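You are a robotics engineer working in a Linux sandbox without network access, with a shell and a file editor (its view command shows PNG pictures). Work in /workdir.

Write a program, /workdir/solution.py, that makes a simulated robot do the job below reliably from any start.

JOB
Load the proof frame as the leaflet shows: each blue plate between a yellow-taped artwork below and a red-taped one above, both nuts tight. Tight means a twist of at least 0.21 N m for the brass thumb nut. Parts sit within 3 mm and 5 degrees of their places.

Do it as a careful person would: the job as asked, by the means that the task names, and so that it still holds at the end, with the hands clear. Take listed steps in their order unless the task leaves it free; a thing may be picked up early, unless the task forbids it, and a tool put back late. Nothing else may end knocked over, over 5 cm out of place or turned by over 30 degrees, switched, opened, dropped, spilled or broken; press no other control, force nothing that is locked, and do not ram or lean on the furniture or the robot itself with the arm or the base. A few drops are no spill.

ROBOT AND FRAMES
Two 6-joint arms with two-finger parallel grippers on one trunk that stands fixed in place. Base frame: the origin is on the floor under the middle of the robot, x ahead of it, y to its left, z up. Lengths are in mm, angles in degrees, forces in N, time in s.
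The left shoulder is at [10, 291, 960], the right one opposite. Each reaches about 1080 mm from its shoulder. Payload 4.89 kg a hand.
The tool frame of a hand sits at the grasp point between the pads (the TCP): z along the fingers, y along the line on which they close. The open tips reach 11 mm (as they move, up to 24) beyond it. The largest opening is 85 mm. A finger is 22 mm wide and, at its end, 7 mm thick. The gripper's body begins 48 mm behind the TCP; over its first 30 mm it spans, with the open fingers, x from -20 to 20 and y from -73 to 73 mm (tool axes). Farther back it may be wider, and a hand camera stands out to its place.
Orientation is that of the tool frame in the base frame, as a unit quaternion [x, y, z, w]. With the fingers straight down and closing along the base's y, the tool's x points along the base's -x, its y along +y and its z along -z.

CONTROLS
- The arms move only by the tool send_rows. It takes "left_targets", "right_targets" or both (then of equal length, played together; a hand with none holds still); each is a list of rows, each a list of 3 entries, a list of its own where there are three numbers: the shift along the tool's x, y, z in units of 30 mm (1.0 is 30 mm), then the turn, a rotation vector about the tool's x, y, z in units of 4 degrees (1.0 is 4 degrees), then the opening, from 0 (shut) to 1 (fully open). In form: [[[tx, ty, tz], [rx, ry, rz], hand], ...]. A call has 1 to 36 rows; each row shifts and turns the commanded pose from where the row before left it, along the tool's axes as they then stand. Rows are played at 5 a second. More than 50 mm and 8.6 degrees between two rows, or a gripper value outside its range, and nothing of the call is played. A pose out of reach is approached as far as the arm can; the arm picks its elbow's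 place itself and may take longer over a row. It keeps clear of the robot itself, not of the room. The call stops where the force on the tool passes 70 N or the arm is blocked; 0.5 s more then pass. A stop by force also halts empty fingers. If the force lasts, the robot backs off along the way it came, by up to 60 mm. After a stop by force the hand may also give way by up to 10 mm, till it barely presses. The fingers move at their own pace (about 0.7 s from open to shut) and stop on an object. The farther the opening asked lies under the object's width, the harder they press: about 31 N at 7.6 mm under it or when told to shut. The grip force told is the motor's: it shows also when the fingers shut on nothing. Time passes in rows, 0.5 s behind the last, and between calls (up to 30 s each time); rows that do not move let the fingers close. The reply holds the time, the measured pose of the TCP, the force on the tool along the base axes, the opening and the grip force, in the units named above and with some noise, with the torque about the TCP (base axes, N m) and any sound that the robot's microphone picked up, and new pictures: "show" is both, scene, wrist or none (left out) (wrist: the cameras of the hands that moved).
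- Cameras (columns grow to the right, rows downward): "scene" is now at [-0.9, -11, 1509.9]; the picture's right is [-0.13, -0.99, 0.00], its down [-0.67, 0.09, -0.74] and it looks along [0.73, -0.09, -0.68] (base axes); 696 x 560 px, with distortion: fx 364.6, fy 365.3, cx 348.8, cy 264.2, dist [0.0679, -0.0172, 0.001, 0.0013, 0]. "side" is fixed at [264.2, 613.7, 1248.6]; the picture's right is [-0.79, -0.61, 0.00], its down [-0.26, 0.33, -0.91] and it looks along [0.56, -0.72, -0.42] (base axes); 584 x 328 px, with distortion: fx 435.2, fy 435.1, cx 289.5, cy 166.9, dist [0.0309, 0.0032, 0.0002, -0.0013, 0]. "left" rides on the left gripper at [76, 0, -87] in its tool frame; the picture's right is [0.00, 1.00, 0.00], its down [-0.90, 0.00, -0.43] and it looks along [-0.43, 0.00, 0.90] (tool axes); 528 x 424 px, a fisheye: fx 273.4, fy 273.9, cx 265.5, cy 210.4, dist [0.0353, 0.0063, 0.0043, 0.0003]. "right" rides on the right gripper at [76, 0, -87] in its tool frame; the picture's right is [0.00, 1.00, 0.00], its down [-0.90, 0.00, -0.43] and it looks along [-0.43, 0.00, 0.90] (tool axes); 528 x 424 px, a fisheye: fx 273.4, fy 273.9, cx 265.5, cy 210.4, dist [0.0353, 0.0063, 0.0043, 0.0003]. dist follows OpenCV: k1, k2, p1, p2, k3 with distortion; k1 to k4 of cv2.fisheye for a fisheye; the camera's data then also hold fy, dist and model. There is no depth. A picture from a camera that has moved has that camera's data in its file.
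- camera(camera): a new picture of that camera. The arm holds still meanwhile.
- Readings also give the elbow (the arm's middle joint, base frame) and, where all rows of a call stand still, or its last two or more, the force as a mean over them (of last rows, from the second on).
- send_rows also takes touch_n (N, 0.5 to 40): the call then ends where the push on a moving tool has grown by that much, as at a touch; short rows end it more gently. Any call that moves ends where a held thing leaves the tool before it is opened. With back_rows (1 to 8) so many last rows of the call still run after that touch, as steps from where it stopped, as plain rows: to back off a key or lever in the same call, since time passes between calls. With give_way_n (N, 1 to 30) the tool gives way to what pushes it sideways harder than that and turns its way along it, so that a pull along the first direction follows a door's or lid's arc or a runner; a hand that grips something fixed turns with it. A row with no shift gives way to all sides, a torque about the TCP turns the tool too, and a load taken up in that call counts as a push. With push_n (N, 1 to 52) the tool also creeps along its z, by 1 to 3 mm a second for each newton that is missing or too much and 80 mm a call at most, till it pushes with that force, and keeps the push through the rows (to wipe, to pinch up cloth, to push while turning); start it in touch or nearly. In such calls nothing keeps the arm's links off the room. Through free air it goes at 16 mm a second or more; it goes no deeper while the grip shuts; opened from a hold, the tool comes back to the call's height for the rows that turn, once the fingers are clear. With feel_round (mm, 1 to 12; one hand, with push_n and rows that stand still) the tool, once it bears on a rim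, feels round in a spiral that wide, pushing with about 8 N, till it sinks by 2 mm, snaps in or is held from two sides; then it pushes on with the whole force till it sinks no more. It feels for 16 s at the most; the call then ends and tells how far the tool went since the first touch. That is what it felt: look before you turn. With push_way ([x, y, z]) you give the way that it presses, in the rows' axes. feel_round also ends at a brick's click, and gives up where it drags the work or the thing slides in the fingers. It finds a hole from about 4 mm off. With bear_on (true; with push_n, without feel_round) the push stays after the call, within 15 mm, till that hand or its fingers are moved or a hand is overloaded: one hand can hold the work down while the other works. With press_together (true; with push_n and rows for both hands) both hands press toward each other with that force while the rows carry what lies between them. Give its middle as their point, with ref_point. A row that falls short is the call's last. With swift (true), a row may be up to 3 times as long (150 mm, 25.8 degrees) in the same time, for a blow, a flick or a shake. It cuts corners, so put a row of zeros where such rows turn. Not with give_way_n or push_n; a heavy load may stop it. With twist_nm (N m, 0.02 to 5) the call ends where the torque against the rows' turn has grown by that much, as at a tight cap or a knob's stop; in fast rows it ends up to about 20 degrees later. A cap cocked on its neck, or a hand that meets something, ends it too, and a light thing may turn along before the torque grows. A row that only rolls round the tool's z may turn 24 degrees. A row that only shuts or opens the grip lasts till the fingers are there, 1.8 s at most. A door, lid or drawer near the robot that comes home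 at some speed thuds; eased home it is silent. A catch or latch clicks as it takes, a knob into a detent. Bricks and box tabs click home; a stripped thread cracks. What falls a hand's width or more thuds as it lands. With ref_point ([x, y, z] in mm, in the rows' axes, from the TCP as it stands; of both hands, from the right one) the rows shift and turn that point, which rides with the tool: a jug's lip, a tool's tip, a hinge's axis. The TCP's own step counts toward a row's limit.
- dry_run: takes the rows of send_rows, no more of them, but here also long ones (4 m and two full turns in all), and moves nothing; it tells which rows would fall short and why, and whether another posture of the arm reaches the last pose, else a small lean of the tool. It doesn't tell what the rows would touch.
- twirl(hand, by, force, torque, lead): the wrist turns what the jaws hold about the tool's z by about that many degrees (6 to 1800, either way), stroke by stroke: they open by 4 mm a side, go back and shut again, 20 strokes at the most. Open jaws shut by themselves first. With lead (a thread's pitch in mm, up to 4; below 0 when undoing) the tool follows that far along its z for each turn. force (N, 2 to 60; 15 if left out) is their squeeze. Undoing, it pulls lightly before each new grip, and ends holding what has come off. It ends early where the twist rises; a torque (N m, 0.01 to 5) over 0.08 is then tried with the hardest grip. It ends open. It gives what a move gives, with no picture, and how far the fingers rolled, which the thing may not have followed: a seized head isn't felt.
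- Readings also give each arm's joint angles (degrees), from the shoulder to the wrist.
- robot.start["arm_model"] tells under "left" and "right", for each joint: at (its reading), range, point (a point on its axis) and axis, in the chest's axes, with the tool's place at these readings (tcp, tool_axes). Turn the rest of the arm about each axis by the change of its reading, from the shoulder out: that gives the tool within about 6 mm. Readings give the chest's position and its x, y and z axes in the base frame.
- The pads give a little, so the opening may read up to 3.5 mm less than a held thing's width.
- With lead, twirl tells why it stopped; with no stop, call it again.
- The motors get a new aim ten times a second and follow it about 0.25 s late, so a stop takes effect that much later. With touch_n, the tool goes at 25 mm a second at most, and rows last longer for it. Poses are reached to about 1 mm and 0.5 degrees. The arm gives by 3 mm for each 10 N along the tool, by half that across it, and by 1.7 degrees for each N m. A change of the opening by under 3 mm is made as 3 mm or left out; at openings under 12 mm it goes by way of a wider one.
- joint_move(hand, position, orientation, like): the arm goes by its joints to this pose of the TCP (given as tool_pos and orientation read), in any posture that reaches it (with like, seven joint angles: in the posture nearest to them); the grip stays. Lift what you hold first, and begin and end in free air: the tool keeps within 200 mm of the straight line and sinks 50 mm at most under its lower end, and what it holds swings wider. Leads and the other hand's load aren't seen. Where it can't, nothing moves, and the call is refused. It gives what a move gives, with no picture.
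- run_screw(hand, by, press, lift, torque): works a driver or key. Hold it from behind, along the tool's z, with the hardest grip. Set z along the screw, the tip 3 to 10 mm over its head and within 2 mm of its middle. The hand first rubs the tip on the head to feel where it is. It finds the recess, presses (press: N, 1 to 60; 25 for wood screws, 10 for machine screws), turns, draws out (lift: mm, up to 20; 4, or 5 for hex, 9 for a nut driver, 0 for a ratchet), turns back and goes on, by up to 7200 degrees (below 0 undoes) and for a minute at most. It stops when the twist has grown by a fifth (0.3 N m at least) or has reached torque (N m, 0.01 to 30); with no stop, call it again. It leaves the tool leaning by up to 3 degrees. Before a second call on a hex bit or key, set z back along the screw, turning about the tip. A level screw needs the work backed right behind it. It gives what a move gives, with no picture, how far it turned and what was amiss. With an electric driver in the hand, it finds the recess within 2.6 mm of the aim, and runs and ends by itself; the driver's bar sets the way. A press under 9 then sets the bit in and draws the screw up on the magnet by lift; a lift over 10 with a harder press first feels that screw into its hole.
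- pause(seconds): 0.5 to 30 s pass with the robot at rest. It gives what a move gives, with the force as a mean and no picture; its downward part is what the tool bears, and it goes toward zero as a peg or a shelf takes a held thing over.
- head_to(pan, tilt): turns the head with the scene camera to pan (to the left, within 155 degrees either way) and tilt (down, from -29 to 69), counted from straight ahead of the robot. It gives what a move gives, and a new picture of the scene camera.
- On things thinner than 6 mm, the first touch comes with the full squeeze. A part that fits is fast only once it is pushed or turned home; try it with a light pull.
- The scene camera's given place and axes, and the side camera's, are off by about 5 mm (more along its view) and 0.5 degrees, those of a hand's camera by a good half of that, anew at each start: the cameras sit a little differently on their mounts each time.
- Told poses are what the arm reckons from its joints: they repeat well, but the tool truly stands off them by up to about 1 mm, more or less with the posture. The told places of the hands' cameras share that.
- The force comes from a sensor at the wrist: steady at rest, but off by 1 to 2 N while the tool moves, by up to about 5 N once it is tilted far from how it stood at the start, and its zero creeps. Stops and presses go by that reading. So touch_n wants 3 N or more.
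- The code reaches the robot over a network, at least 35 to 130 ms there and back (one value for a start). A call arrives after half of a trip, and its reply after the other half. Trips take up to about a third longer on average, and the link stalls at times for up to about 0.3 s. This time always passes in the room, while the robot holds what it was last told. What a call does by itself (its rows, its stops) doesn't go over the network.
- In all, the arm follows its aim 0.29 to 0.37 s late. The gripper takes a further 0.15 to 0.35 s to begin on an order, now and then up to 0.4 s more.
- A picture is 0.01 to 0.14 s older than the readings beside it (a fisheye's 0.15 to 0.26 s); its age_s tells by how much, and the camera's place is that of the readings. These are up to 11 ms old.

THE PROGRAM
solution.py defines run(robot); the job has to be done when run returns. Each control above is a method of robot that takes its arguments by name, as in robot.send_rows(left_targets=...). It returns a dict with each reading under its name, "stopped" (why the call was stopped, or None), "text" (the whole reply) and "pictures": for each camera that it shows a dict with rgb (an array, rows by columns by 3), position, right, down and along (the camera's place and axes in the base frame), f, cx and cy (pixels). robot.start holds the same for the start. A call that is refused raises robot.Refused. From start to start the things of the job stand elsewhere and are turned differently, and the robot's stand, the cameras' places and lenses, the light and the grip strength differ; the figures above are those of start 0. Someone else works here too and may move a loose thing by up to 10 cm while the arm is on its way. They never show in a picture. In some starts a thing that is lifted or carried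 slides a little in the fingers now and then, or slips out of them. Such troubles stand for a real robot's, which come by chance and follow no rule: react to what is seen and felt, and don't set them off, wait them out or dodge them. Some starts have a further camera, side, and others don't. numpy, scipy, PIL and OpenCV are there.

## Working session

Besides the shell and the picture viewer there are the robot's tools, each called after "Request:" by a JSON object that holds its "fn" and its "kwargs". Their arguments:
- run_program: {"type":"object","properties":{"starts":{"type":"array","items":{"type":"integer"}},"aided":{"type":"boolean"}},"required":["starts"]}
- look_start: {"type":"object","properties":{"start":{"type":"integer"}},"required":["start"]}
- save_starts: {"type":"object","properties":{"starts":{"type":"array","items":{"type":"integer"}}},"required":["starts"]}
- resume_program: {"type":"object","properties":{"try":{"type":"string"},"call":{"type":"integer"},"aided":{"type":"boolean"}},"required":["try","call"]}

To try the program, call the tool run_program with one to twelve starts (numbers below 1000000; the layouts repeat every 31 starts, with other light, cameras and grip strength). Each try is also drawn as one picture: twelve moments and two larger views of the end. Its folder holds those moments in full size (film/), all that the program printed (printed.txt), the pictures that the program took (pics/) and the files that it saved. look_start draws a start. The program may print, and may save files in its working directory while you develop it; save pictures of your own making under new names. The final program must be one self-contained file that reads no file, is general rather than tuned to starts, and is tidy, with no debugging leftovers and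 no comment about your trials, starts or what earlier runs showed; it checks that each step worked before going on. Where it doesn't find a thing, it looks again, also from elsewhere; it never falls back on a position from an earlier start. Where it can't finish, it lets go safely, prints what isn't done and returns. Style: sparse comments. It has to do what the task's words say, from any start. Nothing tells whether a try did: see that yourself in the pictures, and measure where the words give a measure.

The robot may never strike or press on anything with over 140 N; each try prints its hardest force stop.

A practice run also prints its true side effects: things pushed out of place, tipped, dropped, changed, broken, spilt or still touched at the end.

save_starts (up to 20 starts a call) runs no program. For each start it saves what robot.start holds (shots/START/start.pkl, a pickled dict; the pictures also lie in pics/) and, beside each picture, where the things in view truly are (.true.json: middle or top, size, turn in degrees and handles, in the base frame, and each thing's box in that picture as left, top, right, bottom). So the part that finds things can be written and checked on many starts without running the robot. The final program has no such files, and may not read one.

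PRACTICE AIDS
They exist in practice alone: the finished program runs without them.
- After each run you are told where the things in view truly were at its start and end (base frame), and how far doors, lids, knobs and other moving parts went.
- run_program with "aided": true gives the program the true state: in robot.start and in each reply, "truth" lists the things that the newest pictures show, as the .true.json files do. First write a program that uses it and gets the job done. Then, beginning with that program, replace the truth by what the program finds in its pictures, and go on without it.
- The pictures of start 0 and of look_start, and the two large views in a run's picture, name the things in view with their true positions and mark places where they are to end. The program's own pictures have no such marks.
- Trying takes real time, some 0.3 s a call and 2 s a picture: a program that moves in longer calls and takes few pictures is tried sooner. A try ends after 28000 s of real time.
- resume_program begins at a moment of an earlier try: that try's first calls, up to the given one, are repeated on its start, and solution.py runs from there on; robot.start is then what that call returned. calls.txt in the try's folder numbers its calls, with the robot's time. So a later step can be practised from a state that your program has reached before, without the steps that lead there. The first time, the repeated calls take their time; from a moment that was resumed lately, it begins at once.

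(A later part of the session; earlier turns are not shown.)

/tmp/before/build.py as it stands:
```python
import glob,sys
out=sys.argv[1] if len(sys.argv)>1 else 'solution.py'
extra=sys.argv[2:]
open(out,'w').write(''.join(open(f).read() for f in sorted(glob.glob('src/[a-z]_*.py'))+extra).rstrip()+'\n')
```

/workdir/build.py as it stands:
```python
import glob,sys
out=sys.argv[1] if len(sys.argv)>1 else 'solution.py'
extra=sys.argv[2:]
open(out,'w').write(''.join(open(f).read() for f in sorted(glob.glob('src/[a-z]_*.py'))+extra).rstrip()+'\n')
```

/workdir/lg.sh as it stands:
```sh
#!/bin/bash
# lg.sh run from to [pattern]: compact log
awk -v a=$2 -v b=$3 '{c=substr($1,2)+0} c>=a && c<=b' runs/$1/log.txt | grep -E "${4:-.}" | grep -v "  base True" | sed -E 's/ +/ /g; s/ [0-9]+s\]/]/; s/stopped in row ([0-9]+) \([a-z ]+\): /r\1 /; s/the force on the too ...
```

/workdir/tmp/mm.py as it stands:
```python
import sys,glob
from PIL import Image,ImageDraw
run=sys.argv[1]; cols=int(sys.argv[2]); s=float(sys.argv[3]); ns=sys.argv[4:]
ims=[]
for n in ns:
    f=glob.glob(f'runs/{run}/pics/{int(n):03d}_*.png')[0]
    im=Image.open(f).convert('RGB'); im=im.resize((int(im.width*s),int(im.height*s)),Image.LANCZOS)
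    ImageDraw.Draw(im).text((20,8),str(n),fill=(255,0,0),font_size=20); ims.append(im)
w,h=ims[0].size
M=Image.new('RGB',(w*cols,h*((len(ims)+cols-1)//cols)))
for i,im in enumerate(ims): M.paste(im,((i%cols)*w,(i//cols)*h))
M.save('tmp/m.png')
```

```bash
cd /workdir; ./lg.sh 089_start387 0 999 | grep -vE " find (nut|red)|refit (nut|red)" | head -90
```

```text
[287 p3] find base ['[ 847.7 -280.9 739.1] y87.3 t0 s0.42', '[ 849 -252.8 739.1] y87.3 t0 s0.32', '[ 845.4 -332.7 739.1] y87.3 t0 s0.29']
[287 p3] find_base [ 847.8 -280.8 739.1] y87.3 t0.0
[288 p4] refit meter [ 857.2 -281.5 751.6] y87.3 t0 d [-0.3 -9.4 0 ] [0 0 0] 0.0
[288 p4] shows_seated meter False
[290 p5] refit meter [ 855.8 -281.1 751.6] y87.3 t0 d [ 0 -8 0] [0 0 0] 0.0
[290 p5] shows_seated meter False
[292 p6] refit meter [ 852.8 -275.1 751.6] y87.3 t0 d [ 5.9 -4.7 0 ] [0 0 0] 0.0
[292 p6] shows_seated meter False
[294 p7] refit meter [ 852.6 -285.8 751.6] y87.3 t0 d [-4.8 -5 0 ] [0 0 0] 0.0
[294 p7] shows_seated meter False
[294 p7] lies_right meter False [0 0 0]
[295 p8] refit blue [ 844.4 -376 770.7] y87.7 t0.2 d [-0.2 -1.1 -0.4] [0.1 0.1 0.3] 0.89
[295 p8] shows_seated blue True
[295 p8] lies_right blue True [-0.2 -1.1 -0.4]
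[296 p9] refit blue [ 852.5 -186.1 772 ] y87.2 t0.4 d [-0.2 -0.3 0.8] [-0.3 -0.2 -0.1] 0.85
[296 p9] shows_seated blue True
[296 p9] lies_right blue True [-0.2 -0.3 0.8]
[296 p9] == bring meter
[296 p9] SWEEP ('meter',)
[313 p17] likeliest meter [([898, -281, 769], [-1, -0.2, 0]), ([913, -283, 756], [0.3, -0.9, 0]), ([883, -278, 769], [1, 0, 0]), ([920, -303, 751], [0, 0, 1]), ([930, -273, 75
[325 p20] locate meter [ 894 -281.5 770.4] y179.8 t118.6 0.74
[325 p20] look_round meter True [ 903.2 -281.6 765.4] axis [ 8.8 0 -4.8]
[325 p20] plan meter [ 894 -281.5 770.4] y179.8 t118.6 -> right c20 [ 899.2 -281.6 786.8] y-0 l[0 0] o48 hold[-16.9 0 -3.2] goal [ 762.8 -291.3 754.9] y90 t90 end [ 762.8 -294
[337 p23] locate meter [ 894.3 -281 770.8] y178.7 t120.3 0.75
[337 p23] look_round meter True [ 903.4 -281.2 765.5] axis [ 8.6 -0.2 -5.1]
[337 p23] plan meter [ 894.3 -281 770.8] y178.7 t120.3 -> right c21 [ 899.5 -281.1 787.1] y-1 l[0 0] o48 hold[-16.6 0 -3.7] goal [ 762.8 -291.3 754.9] y90 t90 end [ 762.8 -295
[343 p23] weight meter 0.4
[345 p24] took meter op 31.2 hold [-16.9 0 -3.8]
[345 p24] SET ASIDE
[349 p24] {'touch_n': 4} [763.1, -295.5, 771.9] F [0.7, 0.2, 1] op 30.8 r21 touch
[351 p24] == bring meter
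[351 p24] plan meter [ 762.8 -291.3 754.9] y90 t90 -> right c72 [ 762.8 -263.1 771.7] y90 l[ 0 45] o40 hold[-16.8 0 28.2] goal [ 762.8 -280.8 739.1] y0 t0 end [ 746 -280.8 767
[363 p27] locate meter [ 763.2 -291.8 754.1] y90.9 t90 0.57
[363 p27] look_round meter True [ 763 -281.3 754.1] axis [-0.1 10 0 ]
[363 p27] plan meter [ 763.2 -291.8 754.1] y90.9 t90 -> right c72 [ 762.8 -263.6 770.9] y91 l[-0.7 45 ] o40 hold[-16.8 0 28.2] goal [ 762.8 -280.8 739.1] y0 t0 end [ 746 -280.
[369 p27] weight meter 0.7
[371 p28] took meter op 30.8 hold [-17.5 0 28.5]
[371 p28] SET ASIDE
[373 p28] {'touch_n': 4} [745, -280.9, 768.4] F [0.5, 1.7, -0.3] op 30.8 r20 touch
[375 p28] == bring meter
[375 p28] plan meter [ 762.8 -280.8 739.1] y0 t0 -> right c3 [ 762.8 -280.8 773.4] y0 l[0 0] o48 hold[ 0 0 34.3] goal [ 847.8 -280.8 751.6] y87.3 t0 end [ 847.8 -280.8 785.9] 
[379 p29] refit meter [ 761.8 -281 739.1] y0 t0 d [-1 -0.2 0 ] [0 0 0] 0.99
[379 p29] plan meter [ 761.8 -281 739.1] y0 t0 -> right c3 [ 761.8 -281 773.4] y0 l[0 0] o48 hold[ 0 0 34.3] goal [ 847.8 -280.8 751.6] y87.3 t0 end [ 847.8 -280.8 785.9] y87 
[385 p29] weight meter 0.6
[387 p30] took meter op 30.8 hold [ 0.1 0 34.6]
[389 p30] {} [797.9, -280.3, 821.1] F [0.3, 0.3, -1.2] op 0 r11 the held thing left the tool
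[389 p30] TROUBLE the right arm r11 the held thing left the tool
[389 p30] RECOVER
[390 p30] TEXT ['heard: thud, thud']
[393 p31] find base ['[ 847.5 -281.1 739.1] y87.3 t0 s0.44', '[ 845.8 -318.5 739.1] y87.3 t0 s0.32', '[ 844.4 -349.4 739.1] y87.3 t0 s0.28']
[393 p31] find_base [ 847.6 -281 739.1] y87.3 t0.0
[395 p32] == bring meter
[395 p32] SWEEP ('meter',)
[412 p40] likeliest meter []
[412 p40] TROUBLE a light meter is nowhere in sight
[412 p40] RECOVER
[414 p41] find base ['[ 847.4 -280.4 740.5] y87.5 t0 s0.34', '[ 845.1 -332.3 740.5] y87.5 t0 s0.28', '[ 848.7 -250.3 740.5] y87.5 t0 s0.27']
[414 p41] find_base [ 847.4 -280.3 740.5] y87.5 t0.0
[417 p42] end 293 cpu 89
```

```bash
cd /workdir && python build.py solution.py && diff old/solution_clean_084.py solution.py; awk 'length>120' solution.py | wc -l; python -c "import solution"; grep -nE "open\(|pickle|log\(" solution.py; cp solution.py old/solution_clean_090.py; cp -r src old/src_v15
```

```text
1862c1862
<         arm = self.use(push.hand)
---
>         arm, touches_base = self.use(push.hand), gap_between(thing, self.base) < 10
1874a1875,1876
>         if touches_base:
>             self.find_base()
2038a2041,2056
>     def upright_at(self, p):
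>         """The hand, and its most upright pose, for working at p."""
>         for lean, hand in itertools.product(range(12), self.hands()):
>             back = (SHOULDER[hand] - p)[:2]
>             T = nudge(hand_pose(p - 18 * UP, 0, lean * back / norm(back)), [0, 0, -18, 0, 0, 0])
>             if spare_reach(hand, T, 20) > 3:
>                 return hand, T
>         raise Trouble('the frame is out of reach')
> 
>     def feels_seated(self, pin):
>         """Whether the shut fingers meet a pin's point at the right height. A pin beside its hole may also hide it."""
>         hand, T = self.upright_at(apply(pin.T, (0, 0, SIZE['pin'][2] + tip_length(0))))
>         arm = self.use(hand)
>         self.travel(raised(T, 25), 0)
>         return arm.feel(raised(T, -6), 4, 1.5) and abs((arm.T - T)[2, 3]) < 4.5
> 
2044c2062,2069
<         return sum(self.shows_seated(view, thing, seat) for view in self.seat_views(kind, seat)) >= 2
---
>         seen = sum(self.shows_seated(view, thing, seat) for view in self.seat_views(kind, seat)) >= 2
>         return seen and (kind != 'pin' or self.feels_seated(thing))
> 
>     def recheck(self, *kinds):
>         """Opens the seats of those parts that have been jolted out of them."""
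>         self.find_base()
>         self.seated = [(kind, seat) for kind, seat in self.seated
>                        if kind not in kinds or self.lies_right(Thing(kind, self.base.T @ seat), seat)]
2112,2118c2137,2145
<         for self.stage in SEATS:
<             self.last_seen = self.base.T[:3, 3] - (100, 0, 0)
<             patience = len(SEATS[self.stage]) + PATIENCE
<             while self.open_seats(self.stage):
<                 if patience <= 0:
<                     raise Trouble(f'a {NAME[self.stage]} would not go into its seat')
<                 patience -= 1 if self.attempt(self.bring, self.stage) else 2
---
>         patience = {kind: len(seats) + PATIENCE for kind, seats in SEATS.items()}
>         while kind := next(filter(self.open_seats, SEATS), None):
>             if kind != self.stage:
>                 self.stage, self.last_seen = kind, self.base.T[:3, 3] - (100, 0, 0)
>             if patience[kind] <= 0:
>                 raise Trouble(f'a {NAME[kind]} would not go into its seat')
>             patience[kind] -= 1 if self.attempt(self.bring, kind) else 2
>             if kind in LAYERS and not self.open_seats(kind):
>                 self.attempt(self.recheck, 'meter', kind)
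2135,2143c2162
<         """The hand, and its most upright pose, for turning a nut that is home."""
<         p = apply(self.nut_home(seat), (0, 0, 4.5 + tip_length(SIZE['nut'][1])))
<         for lean in range(12):
<             for hand in self.hands():
<                 back = (SHOULDER[hand] - p)[:2]
<                 T = nudge(hand_pose(p - 18 * UP, 0, lean * back / norm(back)), [0, 0, -18, 0, 0, 0])
<                 if spare_reach(hand, T, 20) > 3:
<                     return hand, T
<         raise Trouble('a stud is out of reach')
---
>         return self.upright_at(apply(self.nut_home(seat), (0, 0, 4.5 + tip_length(SIZE['nut'][1]))))
0
650:    old, new = (np.log(cv2.GaussianBlur(rgb, (0, 0), .7) + .15) for rgb in pair)
```

Request:
{"fn": "run_program", "kwargs": {"starts": [396,397,398,399,400,402,403,405,406,408,410,412]}}

```text
start 396: the program ran to its end; ended at 1083 s after 368 calls; force stops 0; side effects: none; picture: runs/090_start396/film.png
truly, at the start (base frame, mm): proof frame base middle [795.0, -228.0, 771.0], turned -93.0 degrees; yellow-taped lower artwork middle [684.0, 135.0, 755.0], turned -91.0 degrees; red-taped upper artwork middle [931.0, 117.0, 755.0], turned -98.0 degrees; small blue test plate middle [805.0, 135.0, 754.0], turned -90.0 degrees; register pin middle [700.0, -23.0, 757.0], turned -90.0 degrees; register pin middle [700.0, -68.0, 757.0], turned -90.0 degrees; yellow-taped lower artwork middle [881.0, -552.0, 755.0], turned -88.0 degrees; red-taped upper artwork middle [805.0, -535.0, 755.0], turned -90.0 degrees; small blue test plate middle [684.0, -518.0, 754.0], turned -95.0 degrees; register pin middle [700.0, -113.0, 757.0], turned -90.0 degrees; register pin middle [700.0, -158.0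, 757.0], turned -90.0 degrees; orange light meter middle [655.0, -115.0, 750.0], turned -168.0 degrees; clear pressure lid middle [940.0, -200.0, 758.0], turned -90.0 degrees; brass thumb nut middle [693.0, -213.0, 747.0], turned -23.0 degrees; brass thumb nut middle [681.0, -396.0, 747.0], turned -113.0 degrees
truly, at the end (base frame, mm): proof frame base middle [794.0, -228.0, 771.0], turned -93.0 degrees; yellow-taped lower artwork middle [800.0, -133.0, 770.0], turned -93.0 degrees; red-taped upper artwork middle [801.0, -133.0, 774.0], turned -93.0 degrees; small blue test plate middle [801.0, -134.0, 772.0], turned -93.0 degrees; register pin middle [820.0, -73.0, 770.0], turned -168.0 degrees; register pin middle [812.0, -195.0, 770.0], turned -48.0 degrees; yellow-taped lower artwork middle [789.0, -323.0, 770.0], turned -93.0 degrees; red-taped upper artwork middle [790.0, -322.0, 774.0], turned -93.0 degrees; small blue test plate middle [790.0, -322.0, 772.0], turned -93.0 degrees; register pin middle [809.0, -263.0, 770.0], turned -138.0 degrees; register pin middle [802.0, -385.0, 770.0], turned 176.0 degrees; orange light meter middle [794.0, -228.0, 763.0], turned -81.0 degrees; clear pressure lid middle [794.0, -228.0, 780.0], turned -93.0 degrees; brass thumb nut middle [805.0, -46.0, 792.0], turned -38.0 degrees; brass thumb nut middle [784.0, -410.0, 792.0], turned -127.0 degrees; red mesh tin middle [755.0, 640.0, 749.0], turned -90.0 degrees
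The frame is loaded and both nuts are tight.

start 397: the program ran to its end; ended at 1191 s after 407 calls; force stops 0; side effects: none; picture: runs/090_start397/film.png
truly, at the start (base frame, mm): proof frame base middle [825.0, -159.0, 771.0], turned -97.0 degrees; yellow-taped lower artwork middle [662.0, 150.0, 754.0], turned -88.0 degrees; red-taped upper artwork middle [925.0, 203.0, 755.0], turned -88.0 degrees; small blue test plate middle [790.0, 198.0, 754.0], turned -88.0 degrees; register pin middle [700.0, 27.0, 757.0], turned -90.0 degrees; register pin middle [700.0, -18.0, 757.0], turned -90.0 degrees; yellow-taped lower artwork middle [956.0, -496.0, 752.0], turned -79.0 degrees; red-taped upper artwork middle [780.0, -506.0, 755.0], turned -90.0 degrees; small blue test plate middle [672.0, -501.0, 754.0], turned -85.0 degrees; register pin middle [700.0, -63.0, 757.0], turned -90.0 degrees; register pin middle [700.0, -108.0, 757.0], turned -90.0 degrees; orange light meter middle [668.0, -163.0, 750.0], turned -12.0 degrees; clear pressure lid middle [940.0, -150.0, 758.0], turned -90.0 degrees; brass thumb nut middle [669.0, -215.0, 747.0], turned 6.0 degrees; brass thumb nut middle [697.0, -301.0, 747.0], turned -102.0 degrees
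truly, at the end (base frame, mm): proof frame base middle [825.0, -159.0, 771.0], turned -97.0 degrees; yellow-taped lower artwork middle [836.0, -64.0, 770.0], turned -97.0 degrees; red-taped upper artwork middle [836.0, -65.0, 774.0], turned -97.0 degrees; small blue test plate middle [835.0, -64.0, 772.0], turned -97.0 degrees; register pin middle [859.0, -6.0, 770.0], turned -172.0 degrees; register pin middle [845.0, -127.0, 770.0], turned -52.0 degrees; yellow-taped lower artwork middle [813.0, -253.0, 770.0], turned -97.0 degrees; red-taped upper artwork middle [814.0, -253.0, 774.0], turned -97.0 degrees; small blue test plate middle [813.0, -253.0, 772.0], turned -97.0 degrees; register pin middle [836.0, -195.0, 770.0], turned -142.0 degrees; orange light meter middle [825.0, -158.0, 763.0], turned 72.0 degrees; clear pressure lid middle [825.0, -158.0, 780.0], turned -97.0 degrees; brass thumb nut middle [846.0, 22.0, 792.0], turned -11.0 degrees; brass thumb nut middle [803.0, -339.0, 792.0], turned -121.0 degrees; red mesh tin middle [755.0, 690.0, 749.0], turned -90.0 degrees
Trying again: the grip missed the yellow-taped artwork
The frame is loaded and both nuts are tight.

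start 398: the program ran to its end; ended at 1084 s after 383 calls; force stops 0; side effects: none; picture: runs/090_start398/film.png
truly, at the start (base frame, mm): proof frame base middle [833.0, -186.0, 771.0], turned -88.0 degrees; yellow-taped lower artwork middle [662.0, 203.0, 754.0], turned -91.0 degrees; red-taped upper artwork middle [905.0, 185.0, 755.0], turned -90.0 degrees; small blue test plate middle [808.0, 167.0, 754.0], turned -87.0 degrees; register pin middle [700.0, 27.0, 757.0], turned -90.0 degrees; register pin middle [700.0, -18.0, 757.0], turned -90.0 degrees; yellow-taped lower artwork middle [905.0, -485.0, 755.0], turned -90.0 degrees; red-taped upper artwork middle [751.0, -502.0, 755.0], turned -97.0 degrees; small blue test plate middle [669.0, -462.0, 754.0], turned -92.0 degrees; register pin middle [700.0, -63.0, 757.0], turned -90.0 degrees; register pin middle [700.0, -108.0, 757.0], turned -90.0 degrees; orange light meter middle [705.0, -311.0, 750.0], turned -53.0 degrees; clear pressure lid middle [940.0, -150.0, 758.0], turned -90.0 degrees; brass thumb nut middle [739.0, -233.0, 747.0], turned -86.0 degrees; brass thumb nut middle [733.0, -368.0, 747.0], turned -100.0 degrees
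truly, at the end (base frame, mm): proof frame base middle [833.0, -186.0, 771.0], turned -88.0 degrees; yellow-taped lower artwork middle [830.0, -92.0, 770.0], turned -88.0 degrees; red-taped upper artwork middle [830.0, -91.0, 774.0], turned -88.0 degrees; small blue test plate middle [830.0, -91.0, 772.0], turned -88.0 degrees; register pin middle [844.0, -30.0, 770.0], turned -163.0 degrees; register pin middle [848.0, -152.0, 770.0], turned -43.0 degrees; yellow-taped lower artwork middle [836.0, -281.0, 770.0], turned -89.0 degrees; red-taped upper artwork middle [836.0, -281.0, 774.0], turned -88.0 degrees; small blue test plate middle [836.0, -281.0, 772.0], turned -88.0 degrees; register pin middle [850.0, -220.0, 770.0], turned -134.0 degrees; register pin middle [853.0, -342.0, 770.0], turned -179.0 degrees; orange light meter middle [832.0, -186.0, 763.0], turned -142.0 degrees; clear pressure lid middle [833.0, -185.0, 780.0], turned -89.0 degrees; brass thumb nut middle [828.0, -4.0, 792.0], turned -97.0 degrees; brass thumb nut middle [838.0, -368.0, 792.0], turned -114.0 degrees; red mesh tin middle [755.0, 690.0, 749.0], turned -90.0 degrees
The frame is loaded and both nuts are tight.

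start 399: the program ran to its end; ended at 1086 s after 375 calls; force stops 0; side effects: none; picture: runs/090_start399/film.png
truly, at the start (base frame, mm): proof frame base middle [801.0, -166.0, 771.0], turned -90.0 degrees; yellow-taped lower artwork middle [702.0, 205.0, 755.0], turned -89.0 degrees; red-taped upper artwork middle [988.0, 148.0, 741.0], turned -101.0 degrees; small blue test plate middle [788.0, 171.0, 754.0], turned -91.0 degrees; register pin middle [700.0, 27.0, 757.0], turned -90.0 degrees; register pin middle [700.0, -18.0, 757.0], turned -90.0 degrees; yellow-taped lower artwork middle [927.0, -503.0, 755.0], turned -87.0 degrees; red-taped upper artwork middle [805.0, -485.0, 755.0], turned -90.0 degrees; small blue test plate middle [700.0, -467.0, 754.0], turned -89.0 degrees; register pin middle [700.0, -63.0, 757.0], turned -90.0 degrees; register pin middle [700.0, -108.0, 757.0], turned -90.0 degrees; orange light meter middle [686.0, 69.0, 750.0], turned -178.0 degrees; clear pressure lid middle [940.0, -150.0, 758.0], turned -90.0 degrees; brass thumb nut middle [672.0, -255.0, 747.0], turned -83.0 degrees; brass thumb nut middle [710.0, -314.0, 747.0], turned 23.0 degrees
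truly, at the end (base frame, mm): proof frame base middle [801.0, -166.0, 771.0], turned -90.0 degrees; yellow-taped lower artwork middle [800.0, -71.0, 770.0], turned -90.0 degrees; red-taped upper artwork middle [800.0, -70.0, 774.0], turned -90.0 degrees; small blue test plate middle [800.0, -71.0, 772.0], turned -89.0 degrees; register pin middle [816.0, -10.0, 770.0], turned 1.0 degrees; register pin middle [816.0, -132.0, 770.0], turned -44.0 degrees; yellow-taped lower artwork middle [801.0, -260.0, 770.0], turned -90.0 degrees; red-taped upper artwork middle [801.0, -261.0, 774.0], turned -90.0 degrees; small blue test plate middle [801.0, -261.0, 772.0], turned -89.0 degrees; register pin middle [817.0, -200.0, 770.0], turned -134.0 degrees; register pin middle [817.0, -322.0, 770.0], turned -14.0 degrees; orange light meter middle [800.0, -166.0, 763.0], turned 138.0 degrees; clear pressure lid middle [801.0, -165.0, 780.0], turned -90.0 degrees; brass thumb nut middle [800.0, 16.0, 792.0], turned -95.0 degrees; brass thumb nut middle [802.0, -348.0, 792.0], turned 6.0 degrees; red mesh tin middle [755.0, 690.0, 749.0], turned -90.0 degrees
The frame is loaded and both nuts are tight.

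start 400: the program ran to its end; ended at 1147 s after 371 calls; force stops 0; side effects: none; picture: runs/090_start400/film.png
truly, at the start (base frame, mm): proof frame base middle [806.0, -230.0, 771.0], turned -92.0 degrees; yellow-taped lower artwork middle [709.0, 157.0, 755.0], turned -90.0 degrees; red-taped upper artwork middle [890.0, 147.0, 755.0], turned -91.0 degrees; small blue test plate middle [815.0, 150.0, 754.0], turned -92.0 degrees; register pin middle [700.0, -23.0, 757.0], turned -90.0 degrees; register pin middle [700.0, -68.0, 757.0], turned -90.0 degrees; yellow-taped lower artwork middle [1015.0, -506.0, 741.0], turned -94.0 degrees; red-taped upper artwork middle [821.0, -551.0, 755.0], turned -85.0 degrees; small blue test plate middle [701.0, -554.0, 754.0], turned -84.0 degrees; register pin middle [700.0, -113.0, 757.0], turned -90.0 degrees; register pin middle [700.0, -158.0, 757.0], turned -90.0 degrees; orange light meter middle [650.0, -120.0, 750.0], turned -5.0 degrees; clear pressure lid middle [940.0, -200.0, 758.0], turned -90.0 degrees; brass thumb nut middle [672.0, -239.0, 747.0], turned -108.0 degrees; brass thumb nut middle [675.0, -324.0, 747.0], turned -97.0 degrees
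truly, at the end (base frame, mm): proof frame base middle [805.0, -230.0, 771.0], turned -92.0 degrees; yellow-taped lower artwork middle [808.0, -134.0, 770.0], turned -92.0 degrees; red-taped upper artwork middle [808.0, -135.0, 774.0], turned -92.0 degrees; small blue test plate middle [808.0, -135.0, 772.0], turned -92.0 degrees; register pin middle [826.0, -74.0, 770.0], turned -167.0 degrees; register pin middle [822.0, -196.0, 770.0], turned -67.0 degrees; yellow-taped lower artwork middle [802.0, -324.0, 770.0], turned -92.0 degrees; red-taped upper artwork middle [802.0, -324.0, 774.0], turned -92.0 degrees; small blue test plate middle [802.0, -325.0, 772.0], turned -92.0 degrees; register pin middle [819.0, -264.0, 770.0], turned -137.0 degrees; register pin middle [816.0, -386.0, 770.0], turned -2.0 degrees; orange light meter middle [805.0, -230.0, 763.0], turned 82.0 degrees; clear pressure lid middle [805.0, -229.0, 780.0], turned -92.0 degrees; brass thumb nut middle [811.0, -48.0, 792.0], turned -124.0 degrees; brass thumb nut middle [799.0, -412.0, 792.0], turned -114.0 degrees; red mesh tin middle [755.0, 640.0, 749.0], turned -90.0 degrees
The frame is loaded and both nuts are tight.

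start 402: the program ran to its end; ended at 2306 s after 736 calls; force stops 0; side effects: none; picture: runs/090_start402/film.png
truly, at the start (base frame, mm): proof frame base middle [808.0, -145.0, 771.0], turned -87.0 degrees; yellow-taped lower artwork middle [683.0, 170.0, 755.0], turned -94.0 degrees; red-taped upper artwork middle [904.0, 170.0, 755.0], turned -92.0 degrees; small blue test plate middle [788.0, 167.0, 754.0], turned -90.0 degrees; register pin middle [700.0, 27.0, 757.0], turned -90.0 degrees; register pin middle [700.0, -18.0, 757.0], turned -90.0 degrees; yellow-taped lower artwork middle [1004.0, -455.0, 741.0], turned -85.0 degrees; red-taped upper artwork middle [848.0, -504.0, 755.0], turned -87.0 degrees; small blue test plate middle [729.0, -504.0, 754.0], turned -91.0 degrees; register pin middle [700.0, -63.0, 757.0], turned -90.0 degrees; register pin middle [700.0, -108.0, 757.0], turned -90.0 degrees; orange light meter middle [668.0, -162.0, 750.0], turned -140.0 degrees; clear pressure lid middle [940.0, -150.0, 758.0], turned -90.0 degrees; brass thumb nut middle [701.0, -269.0, 747.0], turned -76.0 degrees; brass thumb nut middle [679.0, -351.0, 747.0], turned -95.0 degrees
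truly, at the end (base frame, mm): proof frame base middle [808.0, -145.0, 771.0], turned -87.0 degrees; yellow-taped lower artwork middle [803.0, -50.0, 770.0], turned -87.0 degrees; red-taped upper artwork middle [803.0, -51.0, 774.0], turned -87.0 degrees; small blue test plate middle [803.0, -51.0, 772.0], turned -87.0 degrees; register pin middle [815.0, 12.0, 770.0], turned 3.0 degrees; register pin middle [822.0, -110.0, 770.0], turned -42.0 degrees; yellow-taped lower artwork middle [814.0, -239.0, 770.0], turned -87.0 degrees; red-taped upper artwork middle [814.0, -240.0, 774.0], turned -87.0 degrees; small blue test plate middle [814.0, -240.0, 772.0], turned -87.0 degrees; register pin middle [826.0, -178.0, 770.0], turned -132.0 degrees; register pin middle [833.0, -300.0, 770.0], turned -177.0 degrees; orange light meter middle [808.0, -145.0, 763.0], turned 135.0 degrees; clear pressure lid middle [809.0, -144.0, 780.0], turned -87.0 degrees; brass thumb nut middle [798.0, 37.0, 792.0], turned -85.0 degrees; brass thumb nut middle [818.0, -327.0, 792.0], turned 165.0 degrees; red mesh tin middle [755.0, 690.0, 749.0], turned -90.0 degrees
Trying again: the left arm stopped in row 7 (left hand): the held thing left the tool; the commanded pose is now the measured one
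Trying again: the right arm stopped in row 2 (right hand): the held thing left the tool; the commanded pose is now the measured one
Trying again: something is in the way of the fingers
Trying again: something is in the way of the fingers
Trying again: something is in the way of the fingers
Trying again: something is in the way of the fingers
Trying again: something is in the way of the fingers
Trying again: something is in the way of the fingers
Trying again: something is in the way of the fingers
Trying again: the lid is not where it was
Trying again: the grip missed the thumb nut
The frame is loaded and both nuts are tight.

start 403: the program ran to its end; ended at 1069 s after 367 calls; force stops 0; side effects: none; picture: runs/090_start403/film.png
truly, at the start (base frame, mm): proof frame base middle [812.0, -187.0, 771.0], turned -85.0 degrees; yellow-taped lower artwork middle [696.0, 200.0, 755.0], turned -92.0 degrees; red-taped upper artwork middle [925.0, 184.0, 755.0], turned -91.0 degrees; small blue test plate middle [812.0, 167.0, 754.0], turned -94.0 degrees; register pin middle [700.0, 27.0, 757.0], turned -90.0 degrees; register pin middle [700.0, -18.0, 757.0], turned -90.0 degrees; yellow-taped lower artwork middle [908.0, -485.0, 755.0], turned -89.0 degrees; red-taped upper artwork middle [821.0, -502.0, 755.0], turned -88.0 degrees; small blue test plate middle [723.0, -485.0, 754.0], turned -90.0 degrees; register pin middle [700.0, -63.0, 757.0], turned -90.0 degrees; register pin middle [700.0, -108.0, 757.0], turned -90.0 degrees; orange light meter middle [658.0, -408.0, 750.0], turned -165.0 degrees; clear pressure lid middle [940.0, -150.0, 758.0], turned -90.0 degrees; brass thumb nut middle [680.0, -185.0, 747.0], turned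 160.0 degrees; brass thumb nut middle [686.0, -337.0, 747.0], turned -113.0 degrees
truly, at the end (base frame, mm): proof frame base middle [812.0, -187.0, 771.0], turned -85.0 degrees; yellow-taped lower artwork middle [803.0, -92.0, 770.0], turned -85.0 degrees; red-taped upper artwork middle [803.0, -92.0, 774.0], turned -85.0 degrees; small blue test plate middle [804.0, -92.0, 772.0], turned -85.0 degrees; register pin middle [814.0, -30.0, 770.0], turned -160.0 degrees; register pin middle [825.0, -151.0, 770.0], turned -40.0 degrees; yellow-taped lower artwork middle [821.0, -281.0, 770.0], turned -85.0 degrees; red-taped upper artwork middle [820.0, -281.0, 774.0], turned -85.0 degrees; small blue test plate middle [821.0, -281.0, 772.0], turned -85.0 degrees; register pin middle [831.0, -219.0, 770.0], turned -130.0 degrees; register pin middle [842.0, -341.0, 770.0], turned -175.0 degrees; orange light meter middle [812.0, -186.0, 763.0], turned 140.0 degrees; clear pressure lid middle [812.0, -186.0, 780.0], turned -85.0 degrees; brass thumb nut middle [796.0, -5.0, 792.0], turned 152.0 degrees; brass thumb nut middle [829.0, -368.0, 792.0], turned -121.0 degrees; red mesh tin middle [755.0, 690.0, 749.0], turned -90.0 degrees
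The frame is loaded and both nuts are tight.

start 405: the program ran to its end; ended at 1051 s after 375 calls; force stops 0; side effects: none; picture: runs/090_start405/film.png
truly, at the start (base frame, mm): proof frame base middle [834.0, -142.0, 771.0], turned -91.0 degrees; yellow-taped lower artwork middle [689.0, 252.0, 755.0], turned -97.0 degrees; red-taped upper artwork middle [924.0, 215.0, 755.0], turned -88.0 degrees; small blue test plate middle [822.0, 218.0, 754.0], turned -96.0 degrees; register pin middle [700.0, 77.0, 757.0], turned -90.0 degrees; register pin middle [700.0, 32.0, 757.0], turned -90.0 degrees; yellow-taped lower artwork middle [891.0, -434.0, 755.0], turned -90.0 degrees; red-taped upper artwork middle [809.0, -457.0, 755.0], turned -90.0 degrees; small blue test plate middle [695.0, -455.0, 754.0], turned -92.0 degrees; register pin middle [700.0, -13.0, 757.0], turned -90.0 degrees; register pin middle [700.0, -58.0, 757.0], turned -90.0 degrees; orange light meter middle [735.0, -112.0, 750.0], turned 49.0 degrees; clear pressure lid middle [940.0, -100.0, 758.0], turned -90.0 degrees; brass thumb nut middle [668.0, -158.0, 747.0], turned 167.0 degrees; brass thumb nut middle [735.0, -201.0, 747.0], turned -79.0 degrees
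truly, at the end (base frame, mm): proof frame base middle [834.0, -142.0, 771.0], turned -91.0 degrees; yellow-taped lower artwork middle [836.0, -48.0, 770.0], turned -91.0 degrees; red-taped upper artwork middle [836.0, -47.0, 774.0], turned -91.0 degrees; small blue test plate middle [836.0, -47.0, 772.0], turned -91.0 degrees; register pin middle [853.0, 13.0, 770.0], turned -166.0 degrees; register pin middle [851.0, -108.0, 770.0], turned -46.0 degrees; yellow-taped lower artwork middle [833.0, -237.0, 770.0], turned -91.0 degrees; red-taped upper artwork middle [833.0, -237.0, 774.0], turned -91.0 degrees; small blue test plate middle [833.0, -237.0, 772.0], turned -91.0 degrees; register pin middle [850.0, -176.0, 770.0], turned -136.0 degrees; register pin middle [848.0, -298.0, 770.0], turned -1.0 degrees; orange light meter middle [834.0, -142.0, 763.0], turned 95.0 degrees; clear pressure lid middle [834.0, -143.0, 780.0], turned -91.0 degrees; brass thumb nut middle [837.0, 40.0, 792.0], turned 152.0 degrees; brass thumb nut middle [831.0, -324.0, 792.0], turned -93.0 degrees
Trying again: the grip missed the light meter
The frame is loaded and both nuts are tight.

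start 406: the program ran to its end; ended at 1416 s after 509 calls; force stops 0; side effects: none; picture: runs/090_start406/film.png
truly, at the start (base frame, mm): proof frame base middle [833.0, -79.0, 771.0], turned -93.0 degrees; yellow-taped lower artwork middle [695.0, 176.0, 753.0], turned -86.0 degrees; red-taped upper artwork middle [1019.0, 221.0, 741.0], turned -125.0 degrees; small blue test plate middle [805.0, 247.0, 754.0], turned -89.0 degrees; register pin middle [700.0, 77.0, 757.0], turned -90.0 degrees; register pin middle [700.0, 32.0, 757.0], turned -90.0 degrees; yellow-taped lower artwork middle [933.0, -449.0, 755.0], turned -81.0 degrees; red-taped upper artwork middle [824.0, -378.0, 753.0], turned -87.0 degrees; small blue test plate middle [666.0, -448.0, 754.0], turned -91.0 degrees; register pin middle [700.0, -13.0, 757.0], turned -90.0 degrees; register pin middle [700.0, -58.0, 757.0], turned -90.0 degrees; orange light meter middle [660.0, -17.0, 750.0], turned 157.0 degrees; clear pressure lid middle [940.0, -100.0, 758.0], turned -90.0 degrees; brass thumb nut middle [655.0, -86.0, 747.0], turned -79.0 degrees; brass thumb nut middle [673.0, -284.0, 747.0], turned 84.0 degrees
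truly, at the end (base frame, mm): proof frame base middle [832.0, -79.0, 771.0], turned -93.0 degrees; yellow-taped lower artwork middle [839.0, 16.0, 770.0], turned -93.0 degrees; red-taped upper artwork middle [838.0, 15.0, 774.0], turned -93.0 degrees; small blue test plate middle [838.0, 16.0, 772.0], turned -93.0 degrees; register pin middle [858.0, 76.0, 770.0], turned -169.0 degrees; register pin middle [850.0, -46.0, 770.0], turned -49.0 degrees; yellow-taped lower artwork middle [826.0, -173.0, 770.0], turned -93.0 degrees; red-taped upper artwork middle [826.0, -173.0, 774.0], turned -93.0 degrees; small blue test plate middle [826.0, -174.0, 772.0], turned -93.0 degrees; register pin middle [846.0, -114.0, 770.0], turned -138.0 degrees; register pin middle [839.0, -236.0, 770.0], turned 71.0 degrees; orange light meter middle [832.0, -80.0, 763.0], turned -116.0 degrees; clear pressure lid middle [832.0, -79.0, 780.0], turned -93.0 degrees; brass thumb nut middle [843.0, 103.0, 792.0], turned -96.0 degrees; brass thumb nut middle [822.0, -261.0, 792.0], turned 66.0 degrees
Trying again: the right arm stopped in row 7 (right hand): the held thing left the tool; the commanded pose is now the measured one
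Trying again: the yellow-taped artwork slipped out
Trying again: the grip missed the red-taped artwork
The frame is loaded and both nuts are tight.

start 408: the program ran to its end; ended at 1074 s after 367 calls; force stops 0; side effects: none; picture: runs/090_start408/film.png
truly, at the start (base frame, mm): proof frame base middle [819.0, -193.0, 771.0], turned -94.0 degrees; yellow-taped lower artwork middle [698.0, 116.0, 755.0], turned -89.0 degrees; red-taped upper artwork middle [907.0, 118.0, 755.0], turned -88.0 degrees; small blue test plate middle [799.0, 120.0, 754.0], turned -93.0 degrees; register pin middle [700.0, -23.0, 757.0], turned -90.0 degrees; register pin middle [700.0, -68.0, 757.0], turned -90.0 degrees; yellow-taped lower artwork middle [909.0, -519.0, 755.0], turned -88.0 degrees; red-taped upper artwork middle [826.0, -516.0, 755.0], turned -86.0 degrees; small blue test plate middle [710.0, -522.0, 754.0], turned -89.0 degrees; register pin middle [700.0, -113.0, 757.0], turned -90.0 degrees; register pin middle [700.0, -158.0, 757.0], turned -90.0 degrees; orange light meter middle [696.0, -405.0, 750.0], turned 39.0 degrees; clear pressure lid middle [940.0, -200.0, 758.0], turned -90.0 degrees; brass thumb nut middle [689.0, -224.0, 747.0], turned -144.0 degrees; brass thumb nut middle [690.0, -317.0, 747.0], turned -166.0 degrees
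truly, at the end (base frame, mm): proof frame base middle [819.0, -193.0, 771.0], turned -94.0 degrees; yellow-taped lower artwork middle [825.0, -98.0, 770.0], turned -94.0 degrees; red-taped upper artwork middle [826.0, -99.0, 774.0], turned -94.0 degrees; small blue test plate middle [826.0, -99.0, 772.0], turned -94.0 degrees; register pin middle [846.0, -39.0, 770.0], turned -169.0 degrees; register pin middle [838.0, -160.0, 770.0], turned -49.0 degrees; yellow-taped lower artwork middle [814.0, -287.0, 770.0], turned -94.0 degrees; red-taped upper artwork middle [813.0, -288.0, 774.0], turned -94.0 degrees; small blue test plate middle [813.0, -288.0, 772.0], turned -94.0 degrees; register pin middle [833.0, -228.0, 770.0], turned -139.0 degrees; register pin middle [825.0, -350.0, 770.0], turned -2.0 degrees; orange light meter middle [820.0, -193.0, 763.0], turned 125.0 degrees; clear pressure lid middle [820.0, -192.0, 780.0], turned -94.0 degrees; brass thumb nut middle [832.0, -12.0, 792.0], turned -161.0 degrees; brass thumb nut middle [807.0, -375.0, 792.0], turned 177.0 degrees; red mesh tin middle [755.0, 640.0, 749.0], turned -90.0 degrees
The frame is loaded and both nuts are tight.

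start 410: the program ran to its end; ended at 1118 s after 406 calls; force stops 0; side effects: none; picture: runs/090_start410/film.png
truly, at the start (base frame, mm): proof frame base middle [814.0, -168.0, 771.0], turned -86.0 degrees; yellow-taped lower artwork middle [733.0, 172.0, 755.0], turned -90.0 degrees; red-taped upper artwork middle [959.0, 202.0, 751.0], turned -91.0 degrees; small blue test plate middle [805.0, 185.0, 754.0], turned -90.0 degrees; register pin middle [700.0, 27.0, 757.0], turned -90.0 degrees; register pin middle [700.0, -18.0, 757.0], turned -90.0 degrees; yellow-taped lower artwork middle [906.0, -469.0, 755.0], turned -93.0 degrees; red-taped upper artwork middle [805.0, -485.0, 755.0], turned -90.0 degrees; small blue test plate middle [727.0, -499.0, 754.0], turned -92.0 degrees; register pin middle [700.0, -63.0, 757.0], turned -90.0 degrees; register pin middle [700.0, -108.0, 757.0], turned -90.0 degrees; orange light meter middle [683.0, -338.0, 750.0], turned 155.0 degrees; clear pressure lid middle [940.0, -150.0, 758.0], turned -90.0 degrees; brass thumb nut middle [704.0, -245.0, 747.0], turned -107.0 degrees; brass thumb nut middle [707.0, -196.0, 747.0], turned -86.0 degrees
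truly, at the end (base frame, mm): proof frame base middle [814.0, -169.0, 771.0], turned -86.0 degrees; yellow-taped lower artwork middle [807.0, -73.0, 770.0], turned -86.0 degrees; red-taped upper artwork middle [806.0, -73.0, 774.0], turned -86.0 degrees; small blue test plate middle [806.0, -73.0, 772.0], turned -86.0 degrees; register pin middle [818.0, -12.0, 770.0], turned 4.0 degrees; register pin middle [827.0, -133.0, 770.0], turned -41.0 degrees; yellow-taped lower artwork middle [820.0, -263.0, 770.0], turned -86.0 degrees; red-taped upper artwork middle [820.0, -263.0, 774.0], turned -86.0 degrees; small blue test plate middle [820.0, -263.0, 772.0], turned -86.0 degrees; register pin middle [832.0, -201.0, 770.0], turned -131.0 degrees; register pin middle [841.0, -323.0, 770.0], turned -174.0 degrees; orange light meter middle [813.0, -169.0, 763.0], turned 67.0 degrees; clear pressure lid middle [813.0, -169.0, 780.0], turned -86.0 degrees; brass thumb nut middle [827.0, -350.0, 792.0], turned -158.0 degrees; brass thumb nut middle [800.0, 13.0, 792.0], turned -96.0 degrees; red mesh tin middle [755.0, 690.0, 749.0], turned -90.0 degrees
Trying again: the grip missed the light meter
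The frame is loaded and both nuts are tight.

start 412: the program ran to its end; ended at 1116 s after 375 calls; force stops 0; side effects: none; picture: runs/090_start412/film.png
truly, at the start (base frame, mm): proof frame base middle [882.0, -67.0, 771.0], turned -90.0 degrees; yellow-taped lower artwork middle [749.0, 254.0, 755.0], turned -88.0 degrees; red-taped upper artwork middle [955.0, 235.0, 755.0], turned -90.0 degrees; small blue test plate middle [870.0, 252.0, 754.0], turned -88.0 degrees; register pin middle [750.0, 77.0, 757.0], turned -90.0 degrees; register pin middle [750.0, 32.0, 757.0], turned -90.0 degrees; yellow-taped lower artwork middle [937.0, -449.0, 755.0], turned -87.0 degrees; red-taped upper artwork middle [856.0, -417.0, 755.0], turned -88.0 degrees; small blue test plate middle [778.0, -452.0, 754.0], turned -91.0 degrees; register pin middle [750.0, -13.0, 757.0], turned -90.0 degrees; register pin middle [750.0, -58.0, 757.0], turned -90.0 degrees; orange light meter middle [767.0, -207.0, 750.0], turned 79.0 degrees; clear pressure lid middle [990.0, -100.0, 758.0], turned -90.0 degrees; brass thumb nut middle [747.0, -102.0, 747.0], turned 62.0 degrees; brass thumb nut middle [714.0, -266.0, 747.0], turned -142.0 degrees
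truly, at the end (base frame, mm): proof frame base middle [882.0, -67.0, 771.0], turned -90.0 degrees; yellow-taped lower artwork middle [882.0, 29.0, 770.0], turned -90.0 degrees; red-taped upper artwork middle [883.0, 29.0, 774.0], turned -90.0 degrees; small blue test plate middle [882.0, 29.0, 772.0], turned -90.0 degrees; register pin middle [898.0, 90.0, 770.0], turned 15.0 degrees; register pin middle [898.0, -32.0, 770.0], turned -45.0 degrees; yellow-taped lower artwork middle [882.0, -162.0, 770.0], turned -90.0 degrees; red-taped upper artwork middle [882.0, -162.0, 774.0], turned -90.0 degrees; small blue test plate middle [882.0, -161.0, 772.0], turned -90.0 degrees; register pin middle [898.0, -101.0, 770.0], turned -135.0 degrees; register pin middle [898.0, -222.0, 770.0], turned -180.0 degrees; orange light meter middle [882.0, -67.0, 763.0], turned -12.0 degrees; clear pressure lid middle [882.0, -67.0, 780.0], turned -90.0 degrees; brass thumb nut middle [882.0, 115.0, 792.0], turned -9.0 degrees; brass thumb nut middle [882.0, -249.0, 792.0], turned -153.0 degrees
The frame is loaded and both nuts are tight.
```

```bash
cd /workdir; L=$(ls runs/090_start397/pics/*.png | xargs -n1 basename | cut -c1-3 | tail -12 | tr '\n' ' '); echo $L; python tmp/mm.py 090_start397 4 .9 $L; cp tmp/m.png tmp/m397.png; L=$(ls runs/090_start402/pics/*.png | xargs -n1 basename | cut -c1-3 | tail -n +62 | awk 'NR%5==0' | tr '\n' ' '); echo $L; python tmp/mm.py 090_start402 7 .5 $L
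```

```text
383 391 394 400 403 411 414 419 421 440 442 461
268 287 305 322 336 354 390 406 428 449 465 499 539 564 576 599 620 628 639 649 660 691 708 741 762
```

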